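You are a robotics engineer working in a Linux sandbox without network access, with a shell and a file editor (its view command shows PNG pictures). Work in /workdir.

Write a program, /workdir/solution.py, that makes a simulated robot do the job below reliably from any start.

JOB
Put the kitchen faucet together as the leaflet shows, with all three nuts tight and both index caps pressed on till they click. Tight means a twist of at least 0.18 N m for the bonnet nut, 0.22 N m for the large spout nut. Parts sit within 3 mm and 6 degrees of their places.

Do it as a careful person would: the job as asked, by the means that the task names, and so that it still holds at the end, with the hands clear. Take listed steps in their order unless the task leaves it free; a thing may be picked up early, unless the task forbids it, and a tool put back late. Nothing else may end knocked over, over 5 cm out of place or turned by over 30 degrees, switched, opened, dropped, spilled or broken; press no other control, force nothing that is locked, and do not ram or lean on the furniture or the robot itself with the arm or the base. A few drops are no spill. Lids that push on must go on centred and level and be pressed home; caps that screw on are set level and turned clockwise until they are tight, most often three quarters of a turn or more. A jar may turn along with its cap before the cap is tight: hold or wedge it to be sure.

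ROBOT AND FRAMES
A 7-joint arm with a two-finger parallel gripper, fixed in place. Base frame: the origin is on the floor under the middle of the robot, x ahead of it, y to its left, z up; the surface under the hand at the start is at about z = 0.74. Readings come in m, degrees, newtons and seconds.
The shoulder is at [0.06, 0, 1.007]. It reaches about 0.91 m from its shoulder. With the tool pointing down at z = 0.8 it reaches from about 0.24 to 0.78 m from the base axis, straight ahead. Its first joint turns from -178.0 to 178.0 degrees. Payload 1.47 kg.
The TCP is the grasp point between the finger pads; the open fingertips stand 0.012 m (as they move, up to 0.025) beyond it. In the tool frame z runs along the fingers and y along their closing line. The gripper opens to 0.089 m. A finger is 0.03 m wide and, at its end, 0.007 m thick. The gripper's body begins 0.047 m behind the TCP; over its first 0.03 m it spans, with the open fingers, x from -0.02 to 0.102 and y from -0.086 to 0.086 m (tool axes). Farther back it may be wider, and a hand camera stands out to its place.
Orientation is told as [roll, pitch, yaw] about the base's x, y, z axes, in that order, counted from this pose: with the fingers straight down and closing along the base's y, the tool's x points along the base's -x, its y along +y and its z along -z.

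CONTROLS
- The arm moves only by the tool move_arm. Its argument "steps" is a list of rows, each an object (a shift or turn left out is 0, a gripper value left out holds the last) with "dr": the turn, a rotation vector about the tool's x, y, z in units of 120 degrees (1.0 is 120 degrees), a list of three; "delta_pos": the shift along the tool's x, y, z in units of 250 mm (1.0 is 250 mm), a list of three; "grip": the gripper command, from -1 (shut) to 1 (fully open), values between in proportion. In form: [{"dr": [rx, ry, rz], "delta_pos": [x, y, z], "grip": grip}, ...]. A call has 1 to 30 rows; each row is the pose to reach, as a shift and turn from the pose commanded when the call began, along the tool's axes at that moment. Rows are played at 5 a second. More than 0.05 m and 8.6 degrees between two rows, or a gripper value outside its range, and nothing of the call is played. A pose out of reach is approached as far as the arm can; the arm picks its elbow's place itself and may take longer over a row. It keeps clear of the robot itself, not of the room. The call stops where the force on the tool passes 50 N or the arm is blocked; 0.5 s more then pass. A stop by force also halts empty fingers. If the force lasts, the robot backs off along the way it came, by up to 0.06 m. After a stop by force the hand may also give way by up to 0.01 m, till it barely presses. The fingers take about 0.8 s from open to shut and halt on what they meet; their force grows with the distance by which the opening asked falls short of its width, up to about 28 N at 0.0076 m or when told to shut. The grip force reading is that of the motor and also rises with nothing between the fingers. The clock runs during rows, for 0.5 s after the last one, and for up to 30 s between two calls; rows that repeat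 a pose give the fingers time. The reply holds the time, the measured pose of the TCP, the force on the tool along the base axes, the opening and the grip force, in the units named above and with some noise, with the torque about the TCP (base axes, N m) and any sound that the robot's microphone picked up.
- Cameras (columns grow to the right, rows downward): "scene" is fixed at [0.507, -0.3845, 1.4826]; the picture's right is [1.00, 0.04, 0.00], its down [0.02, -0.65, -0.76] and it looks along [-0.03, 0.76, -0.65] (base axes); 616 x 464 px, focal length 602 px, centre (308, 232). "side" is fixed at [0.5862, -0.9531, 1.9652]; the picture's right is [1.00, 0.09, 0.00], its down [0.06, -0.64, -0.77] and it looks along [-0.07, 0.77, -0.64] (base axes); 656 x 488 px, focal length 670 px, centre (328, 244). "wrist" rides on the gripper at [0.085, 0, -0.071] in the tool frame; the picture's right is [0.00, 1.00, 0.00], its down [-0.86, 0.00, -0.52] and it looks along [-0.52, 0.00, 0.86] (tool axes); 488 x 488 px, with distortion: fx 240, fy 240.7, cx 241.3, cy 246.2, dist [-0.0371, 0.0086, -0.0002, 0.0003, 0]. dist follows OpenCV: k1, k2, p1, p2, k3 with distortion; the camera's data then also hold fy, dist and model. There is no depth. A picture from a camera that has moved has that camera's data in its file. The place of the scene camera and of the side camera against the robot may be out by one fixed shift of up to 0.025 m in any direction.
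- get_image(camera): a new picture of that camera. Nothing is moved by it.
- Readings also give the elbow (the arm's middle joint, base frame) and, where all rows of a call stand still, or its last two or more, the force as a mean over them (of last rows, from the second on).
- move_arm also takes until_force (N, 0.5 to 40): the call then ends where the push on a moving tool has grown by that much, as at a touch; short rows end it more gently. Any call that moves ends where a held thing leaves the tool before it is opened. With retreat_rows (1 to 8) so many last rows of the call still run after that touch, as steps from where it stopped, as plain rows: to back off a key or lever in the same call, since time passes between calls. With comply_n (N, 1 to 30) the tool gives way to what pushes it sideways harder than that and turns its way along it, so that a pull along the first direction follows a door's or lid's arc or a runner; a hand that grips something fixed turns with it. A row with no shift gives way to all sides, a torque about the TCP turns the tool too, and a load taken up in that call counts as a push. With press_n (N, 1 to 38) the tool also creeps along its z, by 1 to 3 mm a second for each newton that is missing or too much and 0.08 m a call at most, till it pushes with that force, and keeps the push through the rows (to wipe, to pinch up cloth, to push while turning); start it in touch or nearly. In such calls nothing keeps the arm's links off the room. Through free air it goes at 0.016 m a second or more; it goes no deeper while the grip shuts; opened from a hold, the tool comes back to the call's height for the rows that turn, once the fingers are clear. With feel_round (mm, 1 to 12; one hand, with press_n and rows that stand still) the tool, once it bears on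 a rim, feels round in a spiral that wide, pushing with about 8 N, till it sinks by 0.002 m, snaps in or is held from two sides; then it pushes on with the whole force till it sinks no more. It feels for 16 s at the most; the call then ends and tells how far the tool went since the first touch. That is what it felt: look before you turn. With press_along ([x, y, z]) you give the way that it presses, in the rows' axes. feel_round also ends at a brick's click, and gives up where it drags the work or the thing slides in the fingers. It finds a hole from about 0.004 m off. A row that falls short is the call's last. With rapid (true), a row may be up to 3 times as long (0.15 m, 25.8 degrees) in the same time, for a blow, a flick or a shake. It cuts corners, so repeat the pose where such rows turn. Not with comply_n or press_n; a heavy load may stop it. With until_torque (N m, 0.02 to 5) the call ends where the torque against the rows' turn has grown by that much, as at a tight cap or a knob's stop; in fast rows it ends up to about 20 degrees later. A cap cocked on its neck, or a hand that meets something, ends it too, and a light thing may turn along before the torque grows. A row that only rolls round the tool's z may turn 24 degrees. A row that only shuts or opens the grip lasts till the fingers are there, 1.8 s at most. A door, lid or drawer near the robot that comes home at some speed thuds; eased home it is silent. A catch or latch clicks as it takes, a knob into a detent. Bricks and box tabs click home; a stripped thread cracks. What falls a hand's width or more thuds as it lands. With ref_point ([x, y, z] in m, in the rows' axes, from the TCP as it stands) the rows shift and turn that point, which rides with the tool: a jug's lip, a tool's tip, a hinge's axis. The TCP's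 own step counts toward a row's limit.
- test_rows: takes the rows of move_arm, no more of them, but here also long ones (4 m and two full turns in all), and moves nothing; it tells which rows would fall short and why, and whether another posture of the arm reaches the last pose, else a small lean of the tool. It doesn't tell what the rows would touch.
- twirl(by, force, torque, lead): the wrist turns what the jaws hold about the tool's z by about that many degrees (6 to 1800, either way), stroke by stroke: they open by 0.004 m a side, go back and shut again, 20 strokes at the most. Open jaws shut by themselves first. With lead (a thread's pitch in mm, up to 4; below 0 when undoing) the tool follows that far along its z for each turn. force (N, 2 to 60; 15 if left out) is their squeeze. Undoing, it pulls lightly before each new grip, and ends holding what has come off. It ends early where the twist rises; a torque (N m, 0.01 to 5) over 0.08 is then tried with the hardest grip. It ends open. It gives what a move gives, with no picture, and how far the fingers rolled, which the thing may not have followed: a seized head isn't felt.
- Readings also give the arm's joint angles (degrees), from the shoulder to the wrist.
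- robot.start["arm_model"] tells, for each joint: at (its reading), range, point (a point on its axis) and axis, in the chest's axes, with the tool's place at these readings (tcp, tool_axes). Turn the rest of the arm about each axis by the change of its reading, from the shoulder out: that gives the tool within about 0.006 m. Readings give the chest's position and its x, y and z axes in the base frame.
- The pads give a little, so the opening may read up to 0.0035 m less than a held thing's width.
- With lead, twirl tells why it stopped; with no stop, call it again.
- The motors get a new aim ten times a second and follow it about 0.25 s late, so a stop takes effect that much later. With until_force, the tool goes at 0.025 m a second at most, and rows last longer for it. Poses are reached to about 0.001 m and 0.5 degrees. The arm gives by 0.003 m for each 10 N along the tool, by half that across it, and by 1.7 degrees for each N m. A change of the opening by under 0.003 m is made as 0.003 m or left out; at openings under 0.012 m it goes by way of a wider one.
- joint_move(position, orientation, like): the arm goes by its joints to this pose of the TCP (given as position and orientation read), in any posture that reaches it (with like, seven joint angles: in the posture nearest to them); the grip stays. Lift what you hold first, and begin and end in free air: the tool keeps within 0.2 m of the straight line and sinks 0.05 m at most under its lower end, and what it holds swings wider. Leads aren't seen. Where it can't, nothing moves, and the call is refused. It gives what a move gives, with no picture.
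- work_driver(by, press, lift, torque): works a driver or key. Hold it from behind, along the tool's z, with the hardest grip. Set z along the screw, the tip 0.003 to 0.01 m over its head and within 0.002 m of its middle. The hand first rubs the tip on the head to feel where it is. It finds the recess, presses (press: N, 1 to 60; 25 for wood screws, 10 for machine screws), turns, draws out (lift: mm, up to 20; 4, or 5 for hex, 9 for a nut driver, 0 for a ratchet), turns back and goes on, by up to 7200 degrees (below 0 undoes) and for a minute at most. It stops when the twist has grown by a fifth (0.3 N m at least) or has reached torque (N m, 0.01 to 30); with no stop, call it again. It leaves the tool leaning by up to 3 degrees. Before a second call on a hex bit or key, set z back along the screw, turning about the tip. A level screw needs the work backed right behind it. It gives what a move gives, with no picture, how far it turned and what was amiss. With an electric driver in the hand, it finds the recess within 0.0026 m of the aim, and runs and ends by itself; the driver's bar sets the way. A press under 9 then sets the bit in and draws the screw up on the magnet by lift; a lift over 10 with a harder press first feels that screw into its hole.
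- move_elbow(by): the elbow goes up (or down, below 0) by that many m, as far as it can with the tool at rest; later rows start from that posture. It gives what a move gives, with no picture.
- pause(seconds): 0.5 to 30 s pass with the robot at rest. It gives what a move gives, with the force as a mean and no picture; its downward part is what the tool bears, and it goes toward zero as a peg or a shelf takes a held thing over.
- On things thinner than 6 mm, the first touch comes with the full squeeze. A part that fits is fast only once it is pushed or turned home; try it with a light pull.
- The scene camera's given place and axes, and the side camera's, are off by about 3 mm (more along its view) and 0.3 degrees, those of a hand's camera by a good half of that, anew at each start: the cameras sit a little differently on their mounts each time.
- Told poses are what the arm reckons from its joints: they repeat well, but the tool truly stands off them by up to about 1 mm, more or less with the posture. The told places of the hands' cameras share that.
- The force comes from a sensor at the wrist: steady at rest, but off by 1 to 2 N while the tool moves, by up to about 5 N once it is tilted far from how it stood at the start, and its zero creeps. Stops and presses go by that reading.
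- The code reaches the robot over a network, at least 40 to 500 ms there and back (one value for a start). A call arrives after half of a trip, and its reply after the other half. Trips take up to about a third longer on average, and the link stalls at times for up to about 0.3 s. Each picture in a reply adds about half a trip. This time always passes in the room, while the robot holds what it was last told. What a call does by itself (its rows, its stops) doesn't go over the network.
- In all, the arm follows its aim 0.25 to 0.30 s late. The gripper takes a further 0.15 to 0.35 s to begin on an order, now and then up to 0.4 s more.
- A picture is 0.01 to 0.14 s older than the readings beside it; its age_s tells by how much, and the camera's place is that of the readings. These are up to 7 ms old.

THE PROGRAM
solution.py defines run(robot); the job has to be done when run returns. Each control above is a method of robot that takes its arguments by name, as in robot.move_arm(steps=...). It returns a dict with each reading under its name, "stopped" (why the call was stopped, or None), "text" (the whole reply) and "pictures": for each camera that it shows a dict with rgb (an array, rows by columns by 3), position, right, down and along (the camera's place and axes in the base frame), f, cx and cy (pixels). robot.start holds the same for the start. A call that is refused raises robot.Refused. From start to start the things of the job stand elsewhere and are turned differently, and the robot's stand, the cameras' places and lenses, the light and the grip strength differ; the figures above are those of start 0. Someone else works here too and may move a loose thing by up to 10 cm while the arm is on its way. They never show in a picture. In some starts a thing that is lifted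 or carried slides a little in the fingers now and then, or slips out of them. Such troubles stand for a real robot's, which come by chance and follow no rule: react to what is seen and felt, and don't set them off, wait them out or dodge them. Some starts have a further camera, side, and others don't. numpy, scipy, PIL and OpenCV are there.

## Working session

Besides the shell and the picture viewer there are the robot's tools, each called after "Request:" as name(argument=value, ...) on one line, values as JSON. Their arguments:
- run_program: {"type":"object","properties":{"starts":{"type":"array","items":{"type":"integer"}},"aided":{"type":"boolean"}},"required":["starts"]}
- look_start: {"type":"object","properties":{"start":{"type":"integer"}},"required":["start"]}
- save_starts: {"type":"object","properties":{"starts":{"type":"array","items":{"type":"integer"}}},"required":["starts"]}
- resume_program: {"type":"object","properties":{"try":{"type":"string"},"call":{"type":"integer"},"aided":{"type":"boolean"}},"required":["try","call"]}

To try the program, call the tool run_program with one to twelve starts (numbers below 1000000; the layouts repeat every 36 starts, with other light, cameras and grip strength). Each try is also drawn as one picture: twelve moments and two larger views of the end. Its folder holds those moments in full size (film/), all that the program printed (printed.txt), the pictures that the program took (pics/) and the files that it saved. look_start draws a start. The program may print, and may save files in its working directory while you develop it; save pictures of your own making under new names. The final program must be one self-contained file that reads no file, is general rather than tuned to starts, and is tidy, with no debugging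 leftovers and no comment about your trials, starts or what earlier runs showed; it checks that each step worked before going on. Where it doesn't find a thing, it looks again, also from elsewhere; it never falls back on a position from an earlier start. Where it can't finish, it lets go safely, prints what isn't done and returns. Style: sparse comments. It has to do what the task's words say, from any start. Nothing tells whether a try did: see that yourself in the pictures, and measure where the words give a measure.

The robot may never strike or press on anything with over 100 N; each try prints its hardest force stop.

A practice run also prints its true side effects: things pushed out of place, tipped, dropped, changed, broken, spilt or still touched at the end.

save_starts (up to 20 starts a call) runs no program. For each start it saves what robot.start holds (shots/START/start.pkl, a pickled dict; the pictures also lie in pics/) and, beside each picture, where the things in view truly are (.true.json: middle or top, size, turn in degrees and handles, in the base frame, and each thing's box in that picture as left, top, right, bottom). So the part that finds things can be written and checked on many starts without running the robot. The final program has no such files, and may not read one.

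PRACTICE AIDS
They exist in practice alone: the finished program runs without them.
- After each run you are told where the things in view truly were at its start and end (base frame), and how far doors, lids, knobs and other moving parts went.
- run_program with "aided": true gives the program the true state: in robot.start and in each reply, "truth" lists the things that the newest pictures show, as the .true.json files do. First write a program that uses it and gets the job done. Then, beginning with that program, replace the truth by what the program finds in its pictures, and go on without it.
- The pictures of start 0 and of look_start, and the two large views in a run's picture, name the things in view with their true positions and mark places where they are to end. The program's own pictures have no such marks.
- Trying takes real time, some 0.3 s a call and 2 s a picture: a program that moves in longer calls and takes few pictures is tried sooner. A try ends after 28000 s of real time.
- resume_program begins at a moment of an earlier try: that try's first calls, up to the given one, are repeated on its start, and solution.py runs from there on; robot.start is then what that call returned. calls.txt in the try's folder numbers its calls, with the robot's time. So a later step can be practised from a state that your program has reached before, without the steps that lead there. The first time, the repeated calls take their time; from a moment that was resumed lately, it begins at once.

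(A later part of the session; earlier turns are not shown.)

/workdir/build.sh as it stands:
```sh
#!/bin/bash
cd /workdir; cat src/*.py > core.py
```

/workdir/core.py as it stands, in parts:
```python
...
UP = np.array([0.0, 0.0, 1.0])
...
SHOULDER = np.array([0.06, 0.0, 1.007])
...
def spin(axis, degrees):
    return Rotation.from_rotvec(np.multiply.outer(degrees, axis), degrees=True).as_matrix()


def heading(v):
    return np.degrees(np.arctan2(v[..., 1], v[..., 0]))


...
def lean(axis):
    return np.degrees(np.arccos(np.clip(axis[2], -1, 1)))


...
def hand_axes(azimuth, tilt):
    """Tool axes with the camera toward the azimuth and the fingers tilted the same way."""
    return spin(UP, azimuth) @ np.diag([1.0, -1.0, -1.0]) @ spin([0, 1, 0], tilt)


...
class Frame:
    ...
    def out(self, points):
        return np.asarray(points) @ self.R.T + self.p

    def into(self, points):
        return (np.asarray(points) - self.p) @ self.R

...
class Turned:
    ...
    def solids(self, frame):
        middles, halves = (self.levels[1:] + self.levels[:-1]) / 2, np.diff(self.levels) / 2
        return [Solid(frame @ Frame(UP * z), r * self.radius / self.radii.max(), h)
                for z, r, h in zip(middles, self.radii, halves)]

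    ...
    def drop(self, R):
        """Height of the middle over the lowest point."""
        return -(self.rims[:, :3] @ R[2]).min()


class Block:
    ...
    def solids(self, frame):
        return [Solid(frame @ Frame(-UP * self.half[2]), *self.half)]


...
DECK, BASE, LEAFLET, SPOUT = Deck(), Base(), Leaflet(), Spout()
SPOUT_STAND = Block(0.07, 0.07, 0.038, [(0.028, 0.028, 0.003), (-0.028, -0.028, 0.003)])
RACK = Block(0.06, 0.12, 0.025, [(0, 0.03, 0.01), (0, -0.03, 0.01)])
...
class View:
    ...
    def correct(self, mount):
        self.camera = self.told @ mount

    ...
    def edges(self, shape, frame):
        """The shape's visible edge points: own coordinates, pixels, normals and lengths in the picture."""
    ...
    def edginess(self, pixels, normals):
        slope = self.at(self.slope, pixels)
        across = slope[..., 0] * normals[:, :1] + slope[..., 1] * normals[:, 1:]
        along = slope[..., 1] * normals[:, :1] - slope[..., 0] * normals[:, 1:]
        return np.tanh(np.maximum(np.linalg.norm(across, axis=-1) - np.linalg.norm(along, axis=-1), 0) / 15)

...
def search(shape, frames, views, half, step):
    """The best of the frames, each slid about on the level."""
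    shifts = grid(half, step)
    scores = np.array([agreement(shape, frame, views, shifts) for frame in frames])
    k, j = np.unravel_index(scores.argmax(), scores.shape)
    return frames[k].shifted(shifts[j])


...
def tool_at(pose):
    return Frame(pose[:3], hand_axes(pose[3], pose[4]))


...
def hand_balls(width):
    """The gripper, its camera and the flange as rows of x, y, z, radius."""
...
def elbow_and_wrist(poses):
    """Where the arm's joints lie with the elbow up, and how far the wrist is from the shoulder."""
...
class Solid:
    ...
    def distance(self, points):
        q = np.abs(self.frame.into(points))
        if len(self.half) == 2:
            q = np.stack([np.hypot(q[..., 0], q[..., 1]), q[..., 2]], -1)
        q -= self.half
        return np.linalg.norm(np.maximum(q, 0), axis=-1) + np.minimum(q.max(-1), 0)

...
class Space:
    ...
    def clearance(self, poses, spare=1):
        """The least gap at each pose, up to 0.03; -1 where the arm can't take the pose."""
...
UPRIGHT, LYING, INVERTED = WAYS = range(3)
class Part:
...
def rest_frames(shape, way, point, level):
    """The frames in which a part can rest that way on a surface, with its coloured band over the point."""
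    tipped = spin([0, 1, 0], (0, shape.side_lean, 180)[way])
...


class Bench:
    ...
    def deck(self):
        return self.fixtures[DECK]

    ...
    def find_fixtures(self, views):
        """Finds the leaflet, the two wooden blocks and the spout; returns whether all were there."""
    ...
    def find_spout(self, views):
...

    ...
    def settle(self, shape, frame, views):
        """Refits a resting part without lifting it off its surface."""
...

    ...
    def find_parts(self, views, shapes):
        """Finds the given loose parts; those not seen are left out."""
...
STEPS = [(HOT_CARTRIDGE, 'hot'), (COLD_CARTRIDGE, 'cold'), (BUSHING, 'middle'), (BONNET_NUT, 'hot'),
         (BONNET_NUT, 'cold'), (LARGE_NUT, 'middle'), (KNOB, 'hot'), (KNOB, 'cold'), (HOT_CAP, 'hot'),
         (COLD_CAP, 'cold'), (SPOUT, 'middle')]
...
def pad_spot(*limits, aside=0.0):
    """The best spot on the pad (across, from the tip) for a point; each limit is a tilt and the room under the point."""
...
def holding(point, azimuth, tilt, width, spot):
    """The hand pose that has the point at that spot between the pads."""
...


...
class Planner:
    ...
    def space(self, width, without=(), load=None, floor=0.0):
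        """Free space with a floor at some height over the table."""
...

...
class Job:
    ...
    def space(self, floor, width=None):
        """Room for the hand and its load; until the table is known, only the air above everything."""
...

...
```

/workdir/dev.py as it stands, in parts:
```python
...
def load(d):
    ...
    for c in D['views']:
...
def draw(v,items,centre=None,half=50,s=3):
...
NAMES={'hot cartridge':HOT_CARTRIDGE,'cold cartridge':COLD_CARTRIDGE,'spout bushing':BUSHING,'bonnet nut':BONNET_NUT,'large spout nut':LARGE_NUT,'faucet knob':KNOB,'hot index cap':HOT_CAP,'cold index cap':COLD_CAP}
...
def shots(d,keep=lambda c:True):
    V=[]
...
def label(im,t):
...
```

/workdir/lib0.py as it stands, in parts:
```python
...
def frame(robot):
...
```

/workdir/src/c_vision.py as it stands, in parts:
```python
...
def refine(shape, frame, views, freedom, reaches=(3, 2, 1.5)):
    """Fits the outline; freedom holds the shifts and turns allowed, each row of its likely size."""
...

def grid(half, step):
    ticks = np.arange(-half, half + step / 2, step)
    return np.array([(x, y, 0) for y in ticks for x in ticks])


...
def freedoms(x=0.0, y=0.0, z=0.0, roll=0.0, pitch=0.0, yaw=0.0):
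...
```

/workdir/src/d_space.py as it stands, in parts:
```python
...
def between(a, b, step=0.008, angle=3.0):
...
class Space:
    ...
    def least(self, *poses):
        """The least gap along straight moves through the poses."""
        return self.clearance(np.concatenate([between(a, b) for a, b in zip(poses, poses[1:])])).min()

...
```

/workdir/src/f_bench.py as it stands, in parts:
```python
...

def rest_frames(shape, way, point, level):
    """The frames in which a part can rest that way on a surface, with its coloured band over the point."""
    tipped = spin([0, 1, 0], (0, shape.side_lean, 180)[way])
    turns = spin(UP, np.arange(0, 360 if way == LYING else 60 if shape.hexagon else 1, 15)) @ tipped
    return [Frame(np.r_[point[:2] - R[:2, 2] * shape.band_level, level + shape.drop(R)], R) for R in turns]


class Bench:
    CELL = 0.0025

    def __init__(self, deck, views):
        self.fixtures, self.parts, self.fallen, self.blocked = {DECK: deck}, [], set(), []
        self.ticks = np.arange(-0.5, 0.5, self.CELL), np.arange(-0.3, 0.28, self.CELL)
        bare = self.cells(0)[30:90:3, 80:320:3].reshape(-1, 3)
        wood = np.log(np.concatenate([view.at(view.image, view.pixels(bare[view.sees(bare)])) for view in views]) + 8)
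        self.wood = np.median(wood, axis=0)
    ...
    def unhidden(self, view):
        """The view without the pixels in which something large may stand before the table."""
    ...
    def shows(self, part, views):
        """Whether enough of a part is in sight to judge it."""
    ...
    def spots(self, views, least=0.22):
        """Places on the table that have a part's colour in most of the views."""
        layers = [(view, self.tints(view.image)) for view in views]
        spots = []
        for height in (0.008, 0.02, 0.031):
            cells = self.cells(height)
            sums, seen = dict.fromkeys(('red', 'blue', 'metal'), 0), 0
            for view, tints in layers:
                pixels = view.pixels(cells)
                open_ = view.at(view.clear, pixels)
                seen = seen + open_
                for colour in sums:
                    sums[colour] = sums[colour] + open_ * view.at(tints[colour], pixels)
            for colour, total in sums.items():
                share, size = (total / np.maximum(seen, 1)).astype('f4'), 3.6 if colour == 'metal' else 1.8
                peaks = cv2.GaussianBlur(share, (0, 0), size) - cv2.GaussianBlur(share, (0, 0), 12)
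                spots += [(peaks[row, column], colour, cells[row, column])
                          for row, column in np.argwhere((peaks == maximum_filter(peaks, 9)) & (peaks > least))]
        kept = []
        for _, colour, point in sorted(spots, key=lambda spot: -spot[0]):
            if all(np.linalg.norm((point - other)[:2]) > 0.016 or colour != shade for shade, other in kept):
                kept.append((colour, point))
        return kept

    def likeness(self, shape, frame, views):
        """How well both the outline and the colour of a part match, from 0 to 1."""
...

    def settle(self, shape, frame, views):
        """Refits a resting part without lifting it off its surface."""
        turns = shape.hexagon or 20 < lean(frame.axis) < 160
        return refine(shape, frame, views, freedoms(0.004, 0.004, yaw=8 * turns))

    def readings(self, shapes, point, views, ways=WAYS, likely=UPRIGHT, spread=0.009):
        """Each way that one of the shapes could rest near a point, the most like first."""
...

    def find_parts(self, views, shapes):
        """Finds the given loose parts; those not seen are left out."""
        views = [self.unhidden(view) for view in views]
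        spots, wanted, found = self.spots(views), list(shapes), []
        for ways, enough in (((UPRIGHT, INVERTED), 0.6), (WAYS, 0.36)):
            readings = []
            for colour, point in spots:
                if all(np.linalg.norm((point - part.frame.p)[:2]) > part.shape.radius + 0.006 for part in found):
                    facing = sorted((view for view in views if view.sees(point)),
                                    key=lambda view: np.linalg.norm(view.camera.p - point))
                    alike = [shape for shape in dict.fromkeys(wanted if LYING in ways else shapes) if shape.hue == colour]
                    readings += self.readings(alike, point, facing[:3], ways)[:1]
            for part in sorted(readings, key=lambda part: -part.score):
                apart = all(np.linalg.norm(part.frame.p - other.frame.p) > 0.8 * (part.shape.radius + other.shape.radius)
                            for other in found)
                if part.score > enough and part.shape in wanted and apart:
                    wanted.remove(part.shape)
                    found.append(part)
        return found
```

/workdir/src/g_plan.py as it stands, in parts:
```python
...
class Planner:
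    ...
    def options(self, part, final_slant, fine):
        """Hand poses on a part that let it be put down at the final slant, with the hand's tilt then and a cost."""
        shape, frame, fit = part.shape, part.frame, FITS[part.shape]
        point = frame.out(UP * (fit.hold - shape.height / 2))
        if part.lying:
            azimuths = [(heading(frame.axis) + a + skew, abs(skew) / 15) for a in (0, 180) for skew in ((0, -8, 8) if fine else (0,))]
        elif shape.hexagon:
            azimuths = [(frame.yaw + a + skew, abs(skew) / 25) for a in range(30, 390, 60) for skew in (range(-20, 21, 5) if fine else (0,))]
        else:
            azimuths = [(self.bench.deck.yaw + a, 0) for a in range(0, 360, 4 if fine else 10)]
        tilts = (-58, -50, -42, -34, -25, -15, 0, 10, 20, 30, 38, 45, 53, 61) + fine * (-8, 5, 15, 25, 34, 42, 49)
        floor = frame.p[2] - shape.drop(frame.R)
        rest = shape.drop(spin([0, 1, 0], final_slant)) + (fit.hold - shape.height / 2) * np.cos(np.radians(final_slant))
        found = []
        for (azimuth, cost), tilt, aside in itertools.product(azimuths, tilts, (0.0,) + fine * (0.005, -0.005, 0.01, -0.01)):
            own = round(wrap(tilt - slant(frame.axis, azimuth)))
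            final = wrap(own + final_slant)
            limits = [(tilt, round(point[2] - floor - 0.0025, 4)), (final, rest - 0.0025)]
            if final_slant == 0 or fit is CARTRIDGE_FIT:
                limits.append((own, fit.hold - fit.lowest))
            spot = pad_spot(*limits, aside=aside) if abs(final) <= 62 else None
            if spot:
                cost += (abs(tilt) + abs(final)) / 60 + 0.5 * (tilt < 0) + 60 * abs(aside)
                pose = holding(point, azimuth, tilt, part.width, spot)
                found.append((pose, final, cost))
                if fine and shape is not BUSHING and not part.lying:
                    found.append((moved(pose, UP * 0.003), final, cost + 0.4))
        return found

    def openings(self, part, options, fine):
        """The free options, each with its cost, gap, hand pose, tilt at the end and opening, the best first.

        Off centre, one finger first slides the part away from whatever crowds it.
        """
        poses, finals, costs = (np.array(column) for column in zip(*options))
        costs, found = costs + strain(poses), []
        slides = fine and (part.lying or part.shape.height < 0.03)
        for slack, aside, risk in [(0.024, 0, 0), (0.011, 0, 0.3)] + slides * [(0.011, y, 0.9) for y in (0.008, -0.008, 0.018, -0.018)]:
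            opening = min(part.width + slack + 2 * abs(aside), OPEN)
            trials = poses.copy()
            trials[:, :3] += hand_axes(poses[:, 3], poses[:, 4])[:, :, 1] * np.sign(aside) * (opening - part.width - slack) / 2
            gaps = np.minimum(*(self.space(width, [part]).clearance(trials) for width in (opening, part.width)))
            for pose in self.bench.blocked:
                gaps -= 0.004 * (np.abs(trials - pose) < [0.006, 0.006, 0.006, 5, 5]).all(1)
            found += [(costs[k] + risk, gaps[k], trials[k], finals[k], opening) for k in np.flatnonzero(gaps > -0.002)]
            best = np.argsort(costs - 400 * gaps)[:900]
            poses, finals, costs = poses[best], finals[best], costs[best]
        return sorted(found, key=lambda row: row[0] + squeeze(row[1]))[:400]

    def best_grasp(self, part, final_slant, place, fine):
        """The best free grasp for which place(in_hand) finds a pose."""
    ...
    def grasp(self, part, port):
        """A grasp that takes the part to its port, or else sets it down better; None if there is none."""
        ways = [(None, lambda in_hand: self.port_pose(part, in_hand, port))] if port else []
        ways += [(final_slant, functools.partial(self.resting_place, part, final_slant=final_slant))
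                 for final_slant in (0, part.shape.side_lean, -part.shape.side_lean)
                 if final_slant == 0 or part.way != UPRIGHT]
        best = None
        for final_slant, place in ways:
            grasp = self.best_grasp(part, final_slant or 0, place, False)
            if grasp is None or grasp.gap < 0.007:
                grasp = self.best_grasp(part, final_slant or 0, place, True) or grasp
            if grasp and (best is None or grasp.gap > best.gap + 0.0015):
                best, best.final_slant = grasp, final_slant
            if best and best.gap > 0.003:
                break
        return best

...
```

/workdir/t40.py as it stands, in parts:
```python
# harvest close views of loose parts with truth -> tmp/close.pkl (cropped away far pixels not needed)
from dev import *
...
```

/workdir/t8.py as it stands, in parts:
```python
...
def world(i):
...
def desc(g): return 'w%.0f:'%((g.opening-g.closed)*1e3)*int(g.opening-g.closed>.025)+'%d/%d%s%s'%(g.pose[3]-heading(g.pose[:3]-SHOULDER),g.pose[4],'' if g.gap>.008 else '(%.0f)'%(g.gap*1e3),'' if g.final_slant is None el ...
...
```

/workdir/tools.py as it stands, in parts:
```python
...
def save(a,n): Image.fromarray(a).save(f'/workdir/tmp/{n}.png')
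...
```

View /workdir/tmp/a.png

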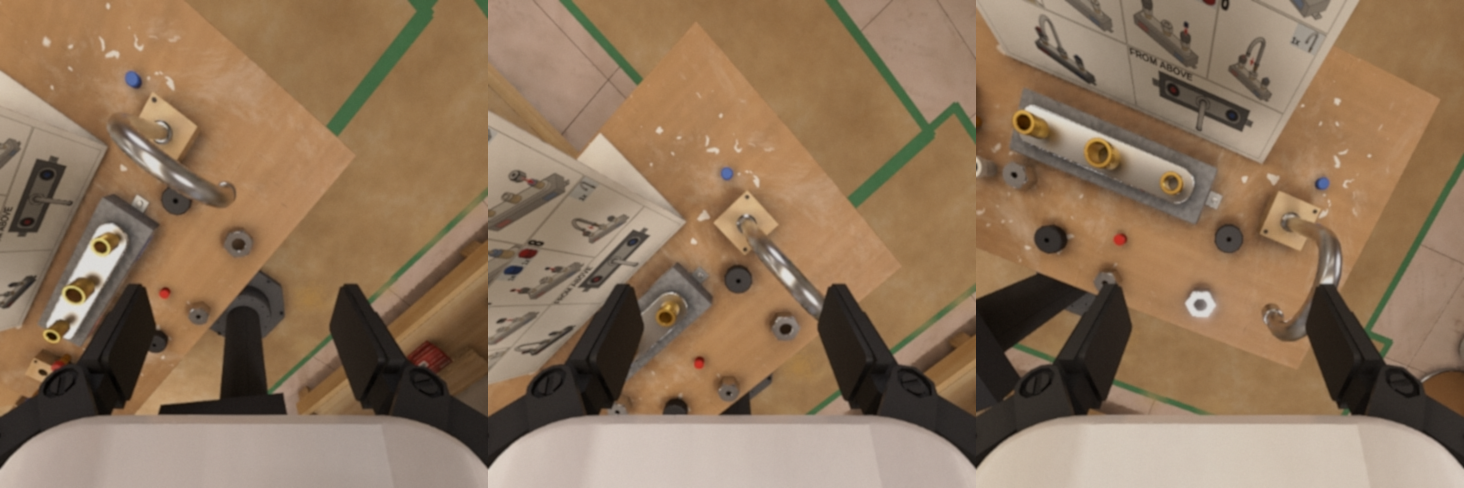

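```bash
cd /workdir; cat > t28.py <<'E'
from t8 import *
import core
B=world(5); P=Planner(B); p=[q for q in B.parts if q.shape.name=='cold cap'][0]
pt=p.frame.out(UP*.001); rad=heading(pt-SHOULDER)
for sh in (0,.018,.029):
  op=.03+2*sh; sp=P.space(op,[p]); sp2=P.space(.019,[p]); print('shove',sh); print('  ',' '.join('%3d'%s for s in range(-60,61,5)))
  for tilt in range(26,64,4):
    spot=pad_spot((tilt,.0055)); row=[]
    for sw in range(-60,61,5):
        best=-1
        for s in(1,-1):
            q=holding(pt,rad+sw,tilt,.019,spot); q[:3]+=tool_at(q).R[:,1]*sh*s
            best=max(best,min(sp.clearance(q,0)[0],sp2.clearance(q,0)[0]))
        row.append('%3.0f'%(best*1e3) if best>-.5 else '  .')
    print(tilt,' '.join(row))
def limit(q,w):
    b=hand_balls(w); c=tool_at(q).out(b[:,:3]); S=B.solids([p]); D=np.array([s.distance(c)-b[:,3] for s in S]); o=[]
    for k in np.argsort(D.min(0))[:4]: o.append((b[k].round(3).tolist(),round(D[:,k].min()*1e3,1),(B.deck.into(S[D[:,k].argmin()].frame.p)*1e3).round().tolist()))
    return o
for sw,tilt,sh in ((-16,34,.018),(-20,38,.018),(-30,42,.018),(-20,38,.029),(-30,42,0)):
    q=holding(pt,rad+sw,tilt,.019,pad_spot((tilt,.0055))); q[:3]-=tool_at(q).R[:,1]*sh; print(sw,tilt,sh,elbow_and_wrist(q[None])[2]); [print('   ',x) for x in limit(q,.03+2*sh)]
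E
python3 t28.py
```

```text
shove 0
   -60 -55 -50 -45 -40 -35 -30 -25 -20 -15 -10  -5   0   5  10  15  20  25  30  35  40  45  50  55  60
26   .   .   .   .   .   .   .   .   .   .   .   .   .   .   .   .   .   .   .   .   .   .   .   .   .
30   .   .   .   .   .   .   .   .   .   .   .   .   .   .   .   .   .   .   .   .   .   .   .   .   .
34   .   .   .   .   .   .   .  -4 -10 -16 -23 -29 -35 -39 -42 -49 -56 -58   .   .   .   .   .   .   .
38   .   .   .   .   .   .  -8  -8 -10 -15 -21 -28 -36 -43 -48 -42 -46 -46 -48   .   .   .   .   .   .
42   .   .   .   .   .  -8  -9 -12 -10 -15 -21   .   .   . -43 -40 -34 -42 -51 -51   .   .   .   .   .
46   .   .   .   .  -6 -10 -10 -14 -15 -14   .   .   .   .   . -34 -30 -39 -49 -50 -41   .   .   .   .
50   .   .   .   .  -5 -10 -13 -13 -19 -14   .   .   .   .   . -27 -24 -35 -47 -50 -41   .   .   .   .
54   .   .   .  -9  -6 -10 -15 -13 -17   .   .   .   .   .   .   . -19 -32 -43 -46 -37 -31   .   .   .
58   .   .   . -14  -9  -9 -15 -17   .   .   .   .   .   .   .   .   . -32 -47 -54 -41 -26   .   .   .
62   .   .   . -20 -13 -13 -13   .   .   .   .   .   .   .   .   .   .   . -49 -57 -41 -28   .   .   .
shove 0.018
   -60 -55 -50 -45 -40 -35 -30 -25 -20 -15 -10  -5   0   5  10  15  20  25  30  35  40  45  50  55  60
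26   .   .   .   .   .   .   .   .   .   .   .   .   .   .   .   .   .   .   .   .   .   .   .   .   .
30   .   .   .   .   .   .   .   .   . -34 -37 -38   . -21 -25 -32   .   .   .   .   .   .   .   .   .
34   .   .   .   .   . -15 -17 -22 -27   2  -5 -11 -17 -24 -29 -34 -40 -48 -54 -58   .   .   .   .   .
38   .   .   .   . -17 -20 -16  -3  -3  -3  -4 -11 -18 -25 -32 -39 -45 -44 -44 -47 -47   .   .   .   .
42   .   .   . -21 -19 -16  -8  -8  -7  -8  -6   .   .   . -32 -38 -44 -43 -40 -49 -52 -44   .   .   .
46   .   .   . -19 -19  -4  -9 -11  -9 -12   .   .   .   .   . -33 -36 -36 -38 -39 -50 -42   .   .   .
50   .   . -20 -20 -20  -9  -8 -13 -14 -14   .   .   .   .   . -26 -35 -29 -35 -41 -49 -41 -32   .   .
54   .   . -21 -21 -21 -14  -7 -14 -17 -12   .   .   .   .   . -24 -32 -29 -32 -37 -46 -39 -28   .   .
58   .   . -22 -22 -22 -17 -10 -12 -19   .   .   .   .   .   .   . -34 -26 -30 -39 -28 -42 -26   .   .
62   .   . -22 -24 -24 -19 -17 -13   .   .   .   .   .   .   .   .   . -49 -31 -40 -23 -42 -25   .   .
shove 0.029
   -60 -55 -50 -45 -40 -35 -30 -25 -20 -15 -10  -5   0   5  10  15  20  25  30  35  40  45  50  55  60
26   .   .   .   .   .   .   .   .   .   .   .   .   .   .   .   .   .   .   .   .   .   .   .   .   .
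30   .   .   .   .   .   .   . -33 -40 -44 -41 -49   . -11 -17 -21 -29 -36   .   .   .   .   .   .   .
34   .   .   .   . -20 -22 -28 -33 -36 -43  -5 -12  -7 -13 -19 -26 -31 -37 -44 -51 -56   .   .   .   .
38   .   .   . -18 -19 -24 -24 -32  -4  -6  -6 -13  -8 -14 -21 -28 -35 -42 -47 -42 -47 -47   .   .   .
42   .   . -21 -19 -16 -23 -28  -8  -9  -9  -7 -12   . -33 -40 -28 -35 -41 -44 -42 -51 -50 -40   .   .
46   .   . -20 -20 -14 -20 -10  -9 -13 -11   .   .   .   .   . -36 -31 -35 -36 -41 -49 -47 -37   .   .
50   .   . -21 -21 -15 -16 -13  -7 -14 -16   .   .   .   .   . -27 -34 -39 -33 -39 -48 -46 -36   .   .
54   . -23 -23 -21 -17 -17 -17  -9 -13 -20   .   .   .   .   . -34 -41 -38 -32 -30 -44 -46 -36 -28   .
58   . -22 -22 -22 -19 -18 -16 -12 -10   .   .   .   .   .   .   . -45 -57 -29 -28 -52 -53 -37 -26   .
62   . -22 -20 -20 -20 -20 -17 -18   .   .   .   .   .   .   .   .   . -57 -24 -29 -53 -52 -35 -26   .
-16 34 0.018 [0.6459]
    ([0.0, 0.061, -0.076, 0.01], np.float64(1.6), [280.0, 13.0, 23.0])
    ([0.0, 0.047, -0.029, 0.016], np.float64(2.6), [280.0, 15.0, -59.0])
    ([0.0, 0.018, -0.125, 0.04], np.float64(3.0), [280.0, 13.0, 23.0])
    ([0.0, 0.025, -0.095, 0.031], np.float64(5.1), [280.0, 13.0, 23.0])
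-20 38 0.018 [0.6401]
    ([0.0, 0.061, -0.076, 0.01], np.float64(-3.5), [280.0, 13.0, 23.0])
    ([0.0, 0.072, -0.06, 0.01], np.float64(0.4), [280.0, 13.0, 23.0])
    ([0.0, 0.047, -0.029, 0.016], np.float64(1.1), [280.0, 15.0, -59.0])
    ([-0.008, 0.04, -0.016, 0.007], np.float64(5.5), [280.0, 15.0, -59.0])
-30 42 0.018 [0.6448]
    ([0.0, 0.072, -0.06, 0.01], np.float64(-7.6), [280.0, 13.0, 23.0])
    ([0.0, 0.047, -0.029, 0.016], np.float64(-0.1), [280.0, 15.0, -59.0])
    ([0.0, 0.061, -0.076, 0.01], np.float64(2.9), [280.0, 13.0, 23.0])
    ([0.0, -0.025, -0.095, 0.031], np.float64(4.0), [-0.0, 170.0, 55.0])
-20 38 0.029 [0.6446]
    ([0.0, 0.078, -0.07, 0.01], np.float64(-4.0), [280.0, 13.0, 23.0])
    ([0.0, -0.064, -0.083, 0.01], np.float64(-2.1), [-0.0, 170.0, 55.0])
    ([0.0, 0.064, -0.083, 0.01], np.float64(1.9), [280.0, 13.0, 23.0])
    ([-0.008, 0.051, -0.023, 0.007], np.float64(5.2), [280.0, 15.0, -59.0])
-30 42 0 [0.6344]
    ([0.0, 0.055, -0.068, 0.01], np.float64(-9.4), [280.0, 13.0, 23.0])
    ([0.0, 0.059, -0.05, 0.01], np.float64(-6.8), [280.0, 13.0, 23.0])
    ([0.0, 0.029, -0.023, 0.016], np.float64(-3.0), [280.0, 15.0, -59.0])
    ([0.0, 0.033, -0.066, 0.022], np.float64(0.6), [280.0, 13.0, 23.0])
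```

```bash
cd /workdir; cat > replay.py <<'E'
# rebuild the bench from a run's pictures
from dev import *
def bench_of(d,first=(0,30),parts=True):
    S=pickle.load(open('runs/'+d+'/shots.pkl','rb')); c=[c for c in S if c.get('deck')][-1]; deck=Frame(*c['deck']); m=Frame(*c['mount']); del S
    V=shots('runs/'+d,keep=lambda c:'study_table' in c['tag'])
    for v in V: v.correct(m)
    B=Bench(deck,V[:8]); B.find_fixtures(V[:8]); B.parts=[B.find_spout(V[:8])]
    if parts: B.parts+=B.find_parts(V,[s for s,_ in STEPS[:-1]])
    return B,V
E
cat > t43.py <<'E'
from replay import *
from t8 import desc
B,V=bench_of('020_start77'); pickle.dump((B.fixtures[DECK],B.fixtures[LEAFLET],B.fixtures[RACK],B.fixtures[SPOUT_STAND],[(p.shape.name,p.frame) for p in B.parts]),open('tmp/b77.pkl','wb'))
for s,f in B.fixtures.items(): print(type(s).__name__,(B.deck.into(f.p)*1e3).round(1),round(f.yaw-B.deck.yaw,1))
for p in B.parts: print(p.shape.name,(B.deck.into(p.frame.p)*1e3).round(1),round(p.score,2))
print(B.deck.p)
E
python3 t43.py
```

```text
Deck [0. 0. 0.] 0.0
Leaflet [  0.4  82.5 -78. ] -0.1
Block [-280.3  -34.9  -53. ] -0.0
Block [279.8  15.3 -40. ] 0.0
spout [279.9  15.  -40. ] 0.65
cold cap [310.9  90.3 -71. ] 0.85
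bushing [-202.   -91.6  -62. ] 0.84
hot cap [  40.1 -119.1  -71. ] 0.74
cold cartridge [-387.1  -15.8  -41. ] 0.72
knob [ -66.7 -161.7  -66. ] 0.7
knob [206.1 -47.7 -66. ] 0.69
large nut [ 205.5 -169.2  -67. ] 0.63
bonnet nut [  43.9 -194.8  -66. ] 0.62
hot cartridge [-237.7  -28.   -41. ] 0.59
bonnet nut [-141.6  -81.3  -66. ] 0.4
[0.6128 0.1866 0.8184]
```

```bash
cd /workdir; cat > t44.py <<'E'
from t8 import *
from scipy.optimize import differential_evolution
def b77():
    D,L,R,S,ps=pickle.load(open('tmp/b77.pkl','rb')); B=Bench.__new__(Bench); B.blocked=[]; B.fallen=set()
    B.fixtures={DECK:D,LEAFLET:L,RACK:R,SPOUT_STAND:S}; N={s.name:s for s,_ in STEPS}; B.parts=[Part(N[n],f) for n,f in ps]; return B
if __name__=='__main__':
  B=b77(); P=Planner(B); p=[q for q in B.parts if q.shape.name=='cold cap'][0]
  rad=heading(p.frame.p-SHOULDER); rng=np.random.default_rng(0)
  for slack in (.011,.005):
   for op in (.019+slack,.04,.05,.06,.07,.08):
    sp=P.space(op,[p]); sp2=P.space(.019,[p]); best=(-1,)
    for tilt in range(26,56,2):
      for aside in (0,.005,.01,-.005,-.01):
        spot=pad_spot((tilt,.0055),aside=aside)
        if not spot: continue
        for lift in (0,.003):
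          Q=np.array([holding(p.frame.out(UP*(.001+lift)),rad+sw,tilt,.019,spot) for sw in range(-50,0,1)])
          Q[:,:3]-=hand_axes(Q[:,3],Q[:,4])[:,:,1]*(op-.019-slack)/2
          g=np.minimum(sp.clearance(Q,.5),sp2.clearance(Q,.5)); k=g.argmax()
          if g[k]>best[0]: best=(round(g[k],4),tilt,k-50,aside,lift,spot,elbow_and_wrist(Q[k:k+1])[2])
    print(slack,op,best)
E
python3 t44.py
```

```text
0.011 0.03 (np.float64(-0.0023), 50, np.int64(-43), 0, 0.003, (np.float64(-0.011), np.float64(0.0035)), array([0.6448]))
0.011 0.04 (np.float64(-0.0027), 50, np.int64(-41), 0, 0.003, (np.float64(-0.011), np.float64(0.0035)), array([0.6444]))
0.011 0.05 (np.float64(-0.0025), 36, np.int64(-19), 0, 0.003, (np.float64(-0.010499999999999999), np.float64(0.0035)), array([0.6415]))
0.011 0.06 (np.float64(-0.0012), 36, np.int64(-16), 0, 0.003, (np.float64(-0.010499999999999999), np.float64(0.0035)), array([0.6406]))
0.011 0.07 (np.float64(0.0008), 34, np.int64(-14), -0.01, 0.003, (np.float64(-0.010499999999999999), np.float64(0.0035)), array([0.6457]))
0.011 0.08 (np.float64(0.0012), 34, np.int64(-12), 0, 0, (np.float64(-0.010499999999999999), np.float64(0.0035)), array([0.6456]))
0.005 0.024 (np.float64(-0.0009), 50, np.int64(-43), 0, 0.003, (np.float64(-0.011), np.float64(0.0035)), array([0.6448]))
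0.005 0.04 (np.float64(-0.0025), 36, np.int64(-21), 0, 0.003, (np.float64(-0.010499999999999999), np.float64(0.0035)), array([0.6426]))
0.005 0.05 (np.float64(-0.0011), 36, np.int64(-18), -0.01, 0.003, (np.float64(-0.010499999999999999), np.float64(0.0035)), array([0.6417]))
0.005 0.06 (np.float64(0.0001), 36, np.int64(-15), -0.01, 0.003, (np.float64(-0.010499999999999999), np.float64(0.0035)), array([0.6406]))
0.005 0.07 (np.float64(0.0026), 34, np.int64(-13), 0, 0.003, (np.float64(-0.010499999999999999), np.float64(0.0035)), array([0.6457]))
0.005 0.08 (np.float64(-0.0006), 34, np.int64(-11), -0.01, 0, (np.float64(-0.010499999999999999), np.float64(0.0035)), array([0.6455]))
```

```bash
cd /workdir; python3 - <<'E'
p='src/g_plan.py'; s=open(p).read()
s=s.replace("for a in range(0, 360, 4 if fine else 10)]","for a in range(0, 360, (10, 4, 2)[fine])]")
s=s.replace("""        tilts = (-58, -50, -42, -34, -25, -15, 0, 10, 20, 30, 38, 45, 53, 61) + fine * (-8, 5, 15, 25, 34, 42, 49)
""","""        tilts = {-58, -50, -42, -34, -25, -15, 0, 10, 20, 30, 38, 45, 53, 61}.union(((), range(-10, 55, 5), range(-10, 55, 2))[fine])
        asides = (0.0, 0.005, -0.005, 0.01, -0.01) if fine else (0.0,)
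""")
s=s.replace("itertools.product(azimuths, tilts, (0.0,) + fine * (0.005, -0.005, 0.01, -0.01)):","itertools.product(azimuths, tilts, asides):")
s=s.replace("""            if spot:
                cost +=""","""            if spot and (aside == 0 or spot != pad_spot(*limits)):
                cost +=""")
old=s[s.index("        slides = fine and"):s.index("            opening = min(part.width")]
new='''        shoves = (0.008, -0.008, 0.016, -0.016, 0.023, -0.023) if fine and (part.lying or part.shape.height < 0.03) else ()
        ways = [(0.024, 0, 0), (0.011, 0, 0.3)] + [(0.011, aside, 0.9) for aside in shoves]
        for slack, aside, risk in ways + [(0.006, aside, risk + 0.8) for _, aside, risk in ways[1:] if fine]:
'''
s=s.replace(old,new)
s=s.replace("self.space(width, [part]).clearance(trials) for width","self.space(width, [part]).clearance(trials, 0.5) for width")
s=s.replace("np.flatnonzero(gaps > -0.002)]","np.flatnonzero(gaps > -0.003)]")
s=s.replace("best = np.argsort(costs - 400 * gaps)[:900]","best = np.argsort(costs - 400 * gaps)[:1500 if found == [] or aside == 0 else None]") if False else s
old=s[s.index("            grasp = self.best_grasp(part, final_slant or 0, place, False)"):s.index("            if grasp and (best is None")]
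new='''            grasp = None
            for fine, needed in enumerate((1, 0.007, 0.001)):
                if grasp is None or grasp.gap < needed:
                    grasp = self.best_grasp(part, final_slant or 0, place, fine) or grasp
'''
s=s.replace(old,new)
open(p,'w').write(s)
p='src/d_space.py'; s=open(p).read()
s=s.replace("return self.clearance(np.concatenate([between(a, b) for a, b in zip(poses, poses[1:])])).min()","return self.clearance(np.concatenate([between(a, b) for a, b in zip(poses, poses[1:])]), 0).min()")
open(p,'w').write(s)
E
./build.sh; cat > t45.py <<'E'
from t44 import *
rng=np.random.default_rng(0)
for k in range(4):
    B=b77(); P=Planner(B); p=[q for q in B.parts if q.shape.name=='cold cap'][0]; p.frame.p[:2]+=rng.normal(0,.001,2)*(k>0)
    t=time.time(); g=P.grasp(p,'cold'); print(g and (desc(g),g.pose,g.above,g.opening,g.gap),time.time()-t)
E
python3 t45.py; sed -n '/def openings/,/return sorted/p' src/g_plan.py
```

```text
('w52:-16/35(1)', array([  0.898 ,   0.0538,   0.772 , -13.0199,  35.    ]), array([  0.898 ,   0.0538,   0.852 , -13.0199,  35.    ]), 0.07100000000000001, np.float64(0.0012457107335863485)) 3.759838342666626
('w52:-16/35(2)', array([  0.8986,   0.0539,   0.772 , -13.0199,  35.    ]), array([  0.8986,   0.0539,   0.852 , -13.0199,  35.    ]), 0.07100000000000001, np.float64(0.0018916543912264883)) 3.5889058113098145
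('w52:-14/34(3)', array([  0.897 ,   0.0541,   0.7721, -11.0199,  34.    ]), array([  0.897 ,   0.0541,   0.8521, -11.0199,  34.    ]), 0.07100000000000001, np.float64(0.0027860262188771565)) 17.149999618530273
('w57:-12/35(1)', array([ 0.8977,  0.0548,  0.772 , -9.0199, 35.    ]), array([ 0.8977,  0.0548,  0.852 , -9.0199, 35.    ]), 0.076, np.float64(0.0012491963261506145)) 4.078115463256836
    def openings(self, part, options, fine):
        """The free options, each with its cost, gap, hand pose, tilt at the end and opening, the best first.

        Off centre, one finger first slides the part away from whatever crowds it.
        """
        poses, finals, costs = (np.array(column) for column in zip(*options))
        costs, found = costs + strain(poses), []
        shoves = (0.008, -0.008, 0.016, -0.016, 0.023, -0.023) if fine and (part.lying or part.shape.height < 0.03) else ()
        ways = [(0.024, 0, 0), (0.011, 0, 0.3)] + [(0.011, aside, 0.9) for aside in shoves]
        for slack, aside, risk in ways + [(0.006, aside, risk + 0.8) for _, aside, risk in ways[1:] if fine]:
            opening = min(part.width + slack + 2 * abs(aside), OPEN)
            trials = poses.copy()
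            trials[:, :3] += hand_axes(poses[:, 3], poses[:, 4])[:, :, 1] * np.sign(aside) * (opening - part.width - slack) / 2
            gaps = np.minimum(*(self.space(width, [part]).clearance(trials, 0.5) for width in (opening, part.width)))
            for pose in self.bench.blocked:
                gaps -= 0.004 * (np.abs(trials - pose) < [0.006, 0.006, 0.006, 5, 5]).all(1)
            found += [(costs[k] + risk, gaps[k], trials[k], finals[k], opening) for k in np.flatnonzero(gaps > -0.003)]
            best = np.argsort(costs - 400 * gaps)[:900]
            poses, finals, costs = poses[best], finals[best], costs[best]
        return sorted(found, key=lambda row: row[0] + squeeze(row[1]))[:400]
```

```bash
cd /workdir; cat > t41.py <<'E'
from dev import *
import collections
def lead(shape,a,b,views):
    total=0;n=1e-9
    for view in views:
        A,Bb=view.edges(shape,a),view.edges(shape,b)
        if not(len(A[0]) and len(Bb[0])): continue
        for sign,(_,px,nr,ln),other in ((1,A,Bb),(-1,Bb,A)):
            d=px[:,None]-other[1]
            across=np.abs((d*other[2]).sum(-1)); dist=np.linalg.norm(d,axis=-1)
            own=~((across<1.6)&(dist<other[3]+1.6)).any(1)
            total+=sign*((view.edginess(px,nr)-.4)*own)@ln; n+=ln.sum()/2
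    return total/n
R=collections.defaultdict(list); first=1
for name,c,L,deck in pickle.load(open('tmp/close.pkl','rb')):
    v=View(c['pic'],Frame(c['p'],c['R']),c['w']); v.correct(Frame(*c['mount']))
    B=Bench.__new__(Bench); B.fixtures={DECK:Frame(*deck)}
    for t in L:
        sh=NAMES[t['name']]
        if t['tilt']==90 and first: print(t); first=0
        if 'cart' in sh.name or 20<t['tilt']<160: continue
        F=[B.settle(sh,search(sh,rest_frames(sh,way,np.array(t['centre']),B.level),[v],.004,.001),[v]) for way in (INVERTED,UPRIGHT)]
        x=lead(sh,*F,[v]); R[sh.name.split()[-1] if 'cap' in sh.name else sh.name,t['tilt']>90].append(round(x*100))
        if t['tilt']<90 and x>-.02: print(name,c['n'],sh.name,x)
for k in sorted(R): print(k,sorted(R[k]))
E
python3 t41.py
```

```text
{'name': 'faucet knob', 'centre': [0.545, 0.093, 0.762], 'size': [0.047, 0.045, 0.024], 'yaw': 41.0, 'tilt': 90, 'foot_top_z': [0.733, 0.792]}
021_start46 214 cold cap -0.010747528493066065
021_start46 216 bonnet nut 0.0011974231188274752
('bonnet nut', False) [-26, -26, -25, -23, -23, -23, -23, -23, -23, -23, -21, -20, -20, -20, -19, -19, -19, -19, -19, -18, -18, -18, -18, -17, -17, -17, -16, -15, -15, -14, -14, -14, -13, 0]
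('bushing', False) [-44, -39, -38, -38, -37, -36, -35, -33, -32, -31, -31, -30, -29, -29, -28, -28, -28, -28, -27, -26, -26, -25, -24, -23, -22, -21, -18]
('cap', False) [-25, -23, -18, -17, -16, -16, -16, -16, -16, -15, -15, -14, -14, -13, -13, -12, -12, -12, -10, -10, -10, -8, -8, -7, -6, -6, -1]
('cap', True) [8, 9, 9, 9, 9, 10, 11, 13, 13, 13, 14, 14, 15, 15]
('knob', False) [-25, -22, -21, -21, -19, -18, -17, -16, -16, -16, -15, -15, -15, -14, -14, -14, -14, -14, -14, -14, -13, -13, -12, -12, -12, -12, -11, -11, -11, -11, -11, -10, -10, -10, -10, -10, -8, -7, -7, -7, -7, -7, -6]
('knob', True) [4, 19]
('large nut', False) [-30, -29, -25, -25, -25, -23, -23, -22, -22, -21, -20, -20, -20, -17]
('large nut', True) [14]
```

```bash
cd /workdir; python3 - <<'E'
p='src/c_vision.py'; s=open(p).read()
s=s.replace('''def grid(half, step):''','''def lead(shape, frame, rival, views):
    """How far the edges that only one of two frames would show speak for the first."""
    total, whole = 0.0, 1e-9
    for view in views:
        first, second = view.edges(shape, frame), view.edges(shape, rival)
        for sign, (_, pixels, normals, lengths), other in ((1, first, second), (-1, second, first)):
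            gaps = pixels[:, None] - other[1]
            shared = (np.abs((gaps * other[2]).sum(-1)) < 1.6) & (np.linalg.norm(gaps, axis=-1) < other[3] + 1.6)
            total += sign * ((view.edginess(pixels, normals) - 0.4) * ~shared.any(1)) @ lengths
            whole += lengths.sum() / 2
    return total / whole


def grid(half, step):''')
open(p,'w').write(s)

p='src/f_bench.py'; s=open(p).read()
old=s[s.index("def rest_frames("):s.index("class Bench:")]
new='''def rest_frames(shape, tilt, point, level):
    """The frames in which a part can touch a surface at that tilt, with its coloured band over the point."""
    turns = spin(UP, np.arange(0, 360 if tilt % 180 else 60 if shape.hexagon else 1, 15)) @ spin([0, 1, 0], tilt)
    return [Frame(np.r_[point[:2] - R[:2, 2] * shape.band_level, level + shape.drop(R)], R) for R in turns]


'''
s=s.replace(old,new)
old=s[s.index("    def settle(self"):s.index("    def find_parts(")]
new='''    def reading(self, shape, frames, views, spread=0.009):
        """The part as it best matches the pictures near any of the frames, without leaving its surface."""
        frame = search(shape, frames, views, spread, 0.0018)
        turns = shape.hexagon or 5 < lean(frame.axis) < 175
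        frame = refine(shape, frame, views, freedoms(0.004, 0.004, yaw=8 * turns))
        return Part(shape, frame, self.likeness(shape, frame, views))

    def best_reading(self, shapes, point, views, ways=WAYS):
        """The likeliest way for one of the shapes to rest near a point."""
        found = [self.reading(shape, rest_frames(shape, (0, shape.side_lean, 180)[way], point, self.level), views)
                 for shape, way in itertools.product(shapes, ways) if way != INVERTED or shape in self.fallen]
        return max(found, key=lambda part: part.score * (1 if part.way == UPRIGHT else 0.85), default=None)

    def close_reading(self, shape, point, views):
        """Also tells which end of a part is which, and whether it leans on something."""
        best = self.best_reading([shape], point, views)
        for tilt in (15, 45, 65, 100, 115, 135, 165):
            frame = search(shape, rest_frames(shape, tilt, point, self.level), views, 0.009, 0.0018)
            frame = refine(shape, frame, views, freedoms(0.004, 0.004, 0.003, 6, 6, 6), (4, 3, 2, 1.5))
            if self.likeness(shape, frame, views) > best.score + 0.15:
                best = Part(shape, frame, self.likeness(shape, frame, views) - 0.15)
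        twin = self.reading(shape, [best.frame @ Frame([0, 0, 0], spin([0, 1, 0], 180))], views, 0.0036)
        return twin if lead(shape, twin.frame, best.frame, views) > (0.02 if best.way == UPRIGHT else 0) else best

'''
s=s.replace(old,new)
s=s.replace("readings += self.readings(alike, point, facing[:3], ways)[:1]","readings += filter(None, [self.best_reading(alike, point, facing[:3], ways)])")
s=s.replace('''            if all(np.linalg.norm((point - other)[:2]) > 0.016 or colour != shade for shade, other in kept):
''','''            bare = all(solid.distance(np.r_[point[:2], self.level + 0.001]) > 0.003 for solid in fixed)
            if bare and all(np.linalg.norm((point - other)[:2]) > 0.016 or colour != shade for shade, other in kept):
''')
s=s.replace("        kept = []\n        for _, colour","        kept, fixed = [], self.solids(self.parts)\n        for _, colour")
open(p,'w').write(s)
E
./build.sh; cat > t46.py <<'E'
# finder + close reading + planner on the dropped parts of run 021
from replay import *
from t8 import desc
ims=[]
for st in sys.argv[1:]:
    d='021_start'+st; B,V=bench_of(d,parts=False); del V
    V=shots('runs/'+d,keep=lambda c:c['tag']=='' and c['held'] is None); V=[v for v in V if v.n>max(u.n for u in V)-75]
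    last=[i for i,v in enumerate(V) if v.c['w']>.085]; V=[V[i] for i in last]
    T={}
    for v in V:
        for t in v.c['truth']:
            if t['name'] in NAMES and t['centre'][2]>.7: T[t['name'],tuple(np.round(t['centre'],2))]=t
    B.fallen={s for s,_ in STEPS}; t0=time.time()
    found=B.find_parts(V[:7],[s for s,_ in STEPS[:-1]]); B.parts+=found; print('==',st,len(V),'%.0fs'%(time.time()-t0))
    for t in T.values():
        sh=NAMES[t['name']]; c=np.array(t['centre']); m=[p for p in found if p.shape is sh and np.linalg.norm((p.frame.p-c)[:2])<.02]
        o='%-15s %s t%d:'%(sh.name,(B.deck.into(c)*1e3+[0,0,78]).round(),t['tilt'])
        if not m: print(o,'MISSED'); continue
        p=m[0]; p.hit=1; o+=' %.2f t%d e%.0f'%(p.score,lean(p.frame.axis),np.linalg.norm(p.frame.p-c)*1e3)
        near=[B.unhidden(v) for v in V if np.linalg.norm(v.camera.p-c)<.3]; near=[v for v in near if B.shows(p,[v])]
        near=sorted(near,key=lambda v:np.linalg.norm(v.camera.p-c))[:2]
        if near:
            q=B.close_reading(sh,p.frame.out(UP*sh.band_level),near); o+=' | close%d %.2f t%d e%.0f'%(len(near),q.score,lean(q.frame.axis),np.linalg.norm(q.frame.p-c)*1e3); p.frame=q.frame
            if t['tilt']>20: ims.append(label(draw(near[0],[(sh,q.frame)],c,45,2),st+' %d/%d'%(t['tilt'],lean(q.frame.axis))))
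        g=Planner(B).grasp(p,[port for s,port in STEPS if s is sh][0]) if t['tilt']>20 or c@B.deck.R[:,1]-B.deck.p@B.deck.R[:,1]>-.09 else 0
        print(o,'' if g==0 else desc(g) if g else 'NO GRASP',flush=True)
    for p in found:
        if not hasattr(p,'hit'): print('   FALSE',p.shape.name,(B.deck.into(p.frame.p)*1e3).round(),round(p.score,2))
save(tile(ims,8),'a'+sys.argv[1])
E
(timeout 570 python3 t46.py 38 42 46 > tmp/o1.txt 2>&1 &) ; timeout 570 python3 t46.py 48 50 57 > tmp/o2.txt 2>&1; sleep 5; cat tmp/o1.txt tmp/o2.txt
```

```text
== 38 18 12s
hot cartridge   [-227.   98.   13.] t81: 0.49 t81 e2 | close2 0.37 t81 e3 32/45(2)
knob            [-250.   70.   21.] t90: 0.60 t89 e2 | close2 0.52 t89 e2 -96/0(3)S90
cold cartridge  [-327.   23.   14.] t81: 0.56 t81 e2 | close1 0.41 t81 e1 164/0S81
knob            [ 102. -147.   11.] t0: 0.71 t0 e2 | close2 0.60 t0 e1 
bushing         [-166.   57.   14.] t80: 0.78 t80 e2 | close2 0.87 t80 e2 -59/25(4)
bonnet nut      [  17. -137.   17.] t90: MISSED
hot cap         [-348.  -93.    6.] t0: 0.82 t0 e2 | close1 0.81 t0 e1 
bonnet nut      [ 210. -108.   11.] t0: 0.70 t0 e2 | close2 0.57 t0 e2 
cold cap        [ 67. -65.   6.] t0: 0.75 t0 e2 | close2 0.64 t0 e1 w57:-135/20(-3)
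large nut       [100. -84.  10.] t0: 0.63 t0 e2 | close2 0.50 t0 e2 51/0
== 48 19 14s
hot cartridge   [-106. -113.   16.] t81: 0.38 t81 e3 | close2 0.34 t81 e2 27/30
knob            [-181. -118.   23.] t90: 0.53 t89 e3 | close2 0.49 t89 e2 -70/30
cold cartridge  [-336.  -68.   16.] t81: 0.38 t81 e6 | close2 0.20 t81 e4 139/-34(4)S81
knob            [262. -97.  13.] t0: 0.64 t0 e3 | close1 0.44 t0 e3 
bushing         [-74. -70.  16.] t80: 0.73 t80 e3 | close2 0.81 t80 e2 44/20
bonnet nut      [43. 63. 19.] t90: 0.61 t89 e2 NO GRASP
hot cap         [-213.   -7.   10.] t90: 0.45 t0 e4 | close2 0.43 t90 e1 -160/0S90
bonnet nut      [ 189. -135.   13.] t0: 0.56 t0 e2 | close2 0.50 t0 e2 
cold cap        [186. -79.  10.] t88: 0.64 t0 e5 | close2 0.44 t0 e4 12/10
large nut       [ -45. -224.   12.] t180: 0.51 t0 e5 | close2 0.48 t179 e3 -89/45S90
== 50 19 9s
hot cartridge   [-291.   94.   13.] t90: 0.60 t81 e2 w43:-116/20
knob            [-308. -146.   22.] t90: 0.58 t89 e2 | close2 0.47 t89 e3 11/0(7)S90
cold cartridge  [-172.   72.   15.] t81: 0.61 t81 e2 | close1 0.69 t81 e2 102/-34(4)S81
knob            [  92. -128.   12.] t0: 0.64 t0 e1 | close2 0.51 t0 e1 
bushing         [ 140. -115.   16.] t0: 0.97 t0 e2 | close2 1.00 t0 e2 
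bonnet nut      [  18. -134.   18.] t90: MISSED
hot cap         [-267. -110.    7.] t0: 0.60 t0 e2 | close2 0.73 t0 e1 
bonnet nut      [-151.  -86.   12.] t0: 0.65 t0 e2 | close2 0.62 t0 e2 6/0
cold cap        [ 319. -211.    9.] t89: 0.75 t0 e3 | close1 0.62 t0 e3 -2/0
large nut       [-25. -91.  11.] t0: 0.83 t0 e2 | close2 0.78 t0 e2 
   FALSE bonnet nut [257. 288. -59.] 0.49
== 57 15 11s
hot cartridge   [-192.  -20.   13.] t90: 0.45 t81 e2 | close1 0.42 t81 e3 -118/30(4)
knob            [-233.   58.   12.] t0: 0.57 t0 e2 -31/10
cold cartridge  [-191.  -56.   14.] t81: 0.42 t81 e2 w43:-24/32(-2)S-81
knob            [ 255. -181.   22.] t90: 0.69 t89 e1 | close1 0.55 t89 e1 -93/30
bonnet nut      [ 10. -67.  18.] t90: 0.38 t89 e2 | close2 0.44 t89 e2 162/0S90
hot cap         [ -48. -164.    7.] t0: 0.76 t0 e1 | close2 0.65 t0 e2 
bonnet nut      [80. 65. 18.] t90: 0.54 t89 e3 | close2 0.62 t89 e3 NO GRASP
cold cap        [168. -63.   7.] t0: 0.86 t0 e1 | close2 0.78 t0 e2 43/0
large nut       [  11. -135.   11.] t0: 0.63 t0 e1 | close2 0.77 t0 e2 
```

```bash
cd /workdir; sleep 60; cat tmp/o1.txt | tail -n +12; ls tmp/a38.png tmp/a48.png; pgrep -f t46
```

```text
   FALSE bonnet nut [-507.  129.  -59.] 0.39
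== 42 17 12s
knob            [-71. -71.  25.] t64: MISSED
cold cartridge  [-132. -135.   14.] t81: 0.49 t81 e1 | close2 0.38 t81 e1 -11/0S81
knob            [ 285. -157.   11.] t0: 0.72 t0 e2 | close1 0.70 t0 e2 
bushing         [-199.    1.   15.] t0: 0.98 t0 e2 | close2 0.83 t35 e9 -89/0
bonnet nut      [ 262. -107.   11.] t0: 0.68 t0 e2 | close1 0.81 t0 e2 
bonnet nut      [-88. -97.  11.] t0: 0.53 t0 e2 | close2 0.43 t0 e2 
cold cap        [125. -90.   6.] t0: 0.88 t0 e1 | close2 0.83 t0 e1 
large nut       [-18. -68.  22.] t90: 0.56 t89 e1 | close2 0.61 t89 e1 -161/0(6)S90
== 46 19 5s
hot cartridge   [-195.  -72.   14.] t81: MISSED
knob            [-291. -171.   11.] t0: MISSED
cold cartridge  [-13.  64.  14.] t81: 0.57 t81 e4 | close2 0.59 t81 e3 NO GRASP
knob            [  4. -98.  11.] t0: MISSED
bushing         [ 150. -136.   15.] t0: MISSED
bonnet nut      [-373.  -15.   11.] t0: MISSED
hot cap         [-141.  -76.    6.] t0: MISSED
bonnet nut      [214. -71.  11.] t0: 0.44 t89 e19 | close2 0.27 t89 e19 -37/30(5)
cold cap        [  90. -166.    6.] t0: MISSED
large nut       [-128. -167.   10.] t0: 0.76 t0 e5 | close2 0.50 t0 e5 
   FALSE hot cap [-200.  -82.  -71.] 0.75
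   FALSE bushing [ 215. -157.  -62.] 0.64
   FALSE knob [  39. -113.  -55.] 0.75
   FALSE knob [-222. -198.  -55.] 0.55
   FALSE hot cartridge [-230.  -55.  -64.] 0.51
   FALSE bonnet nut [-242.    8.  -59.] 0.45
tmp/a38.png
tmp/a48.png
```

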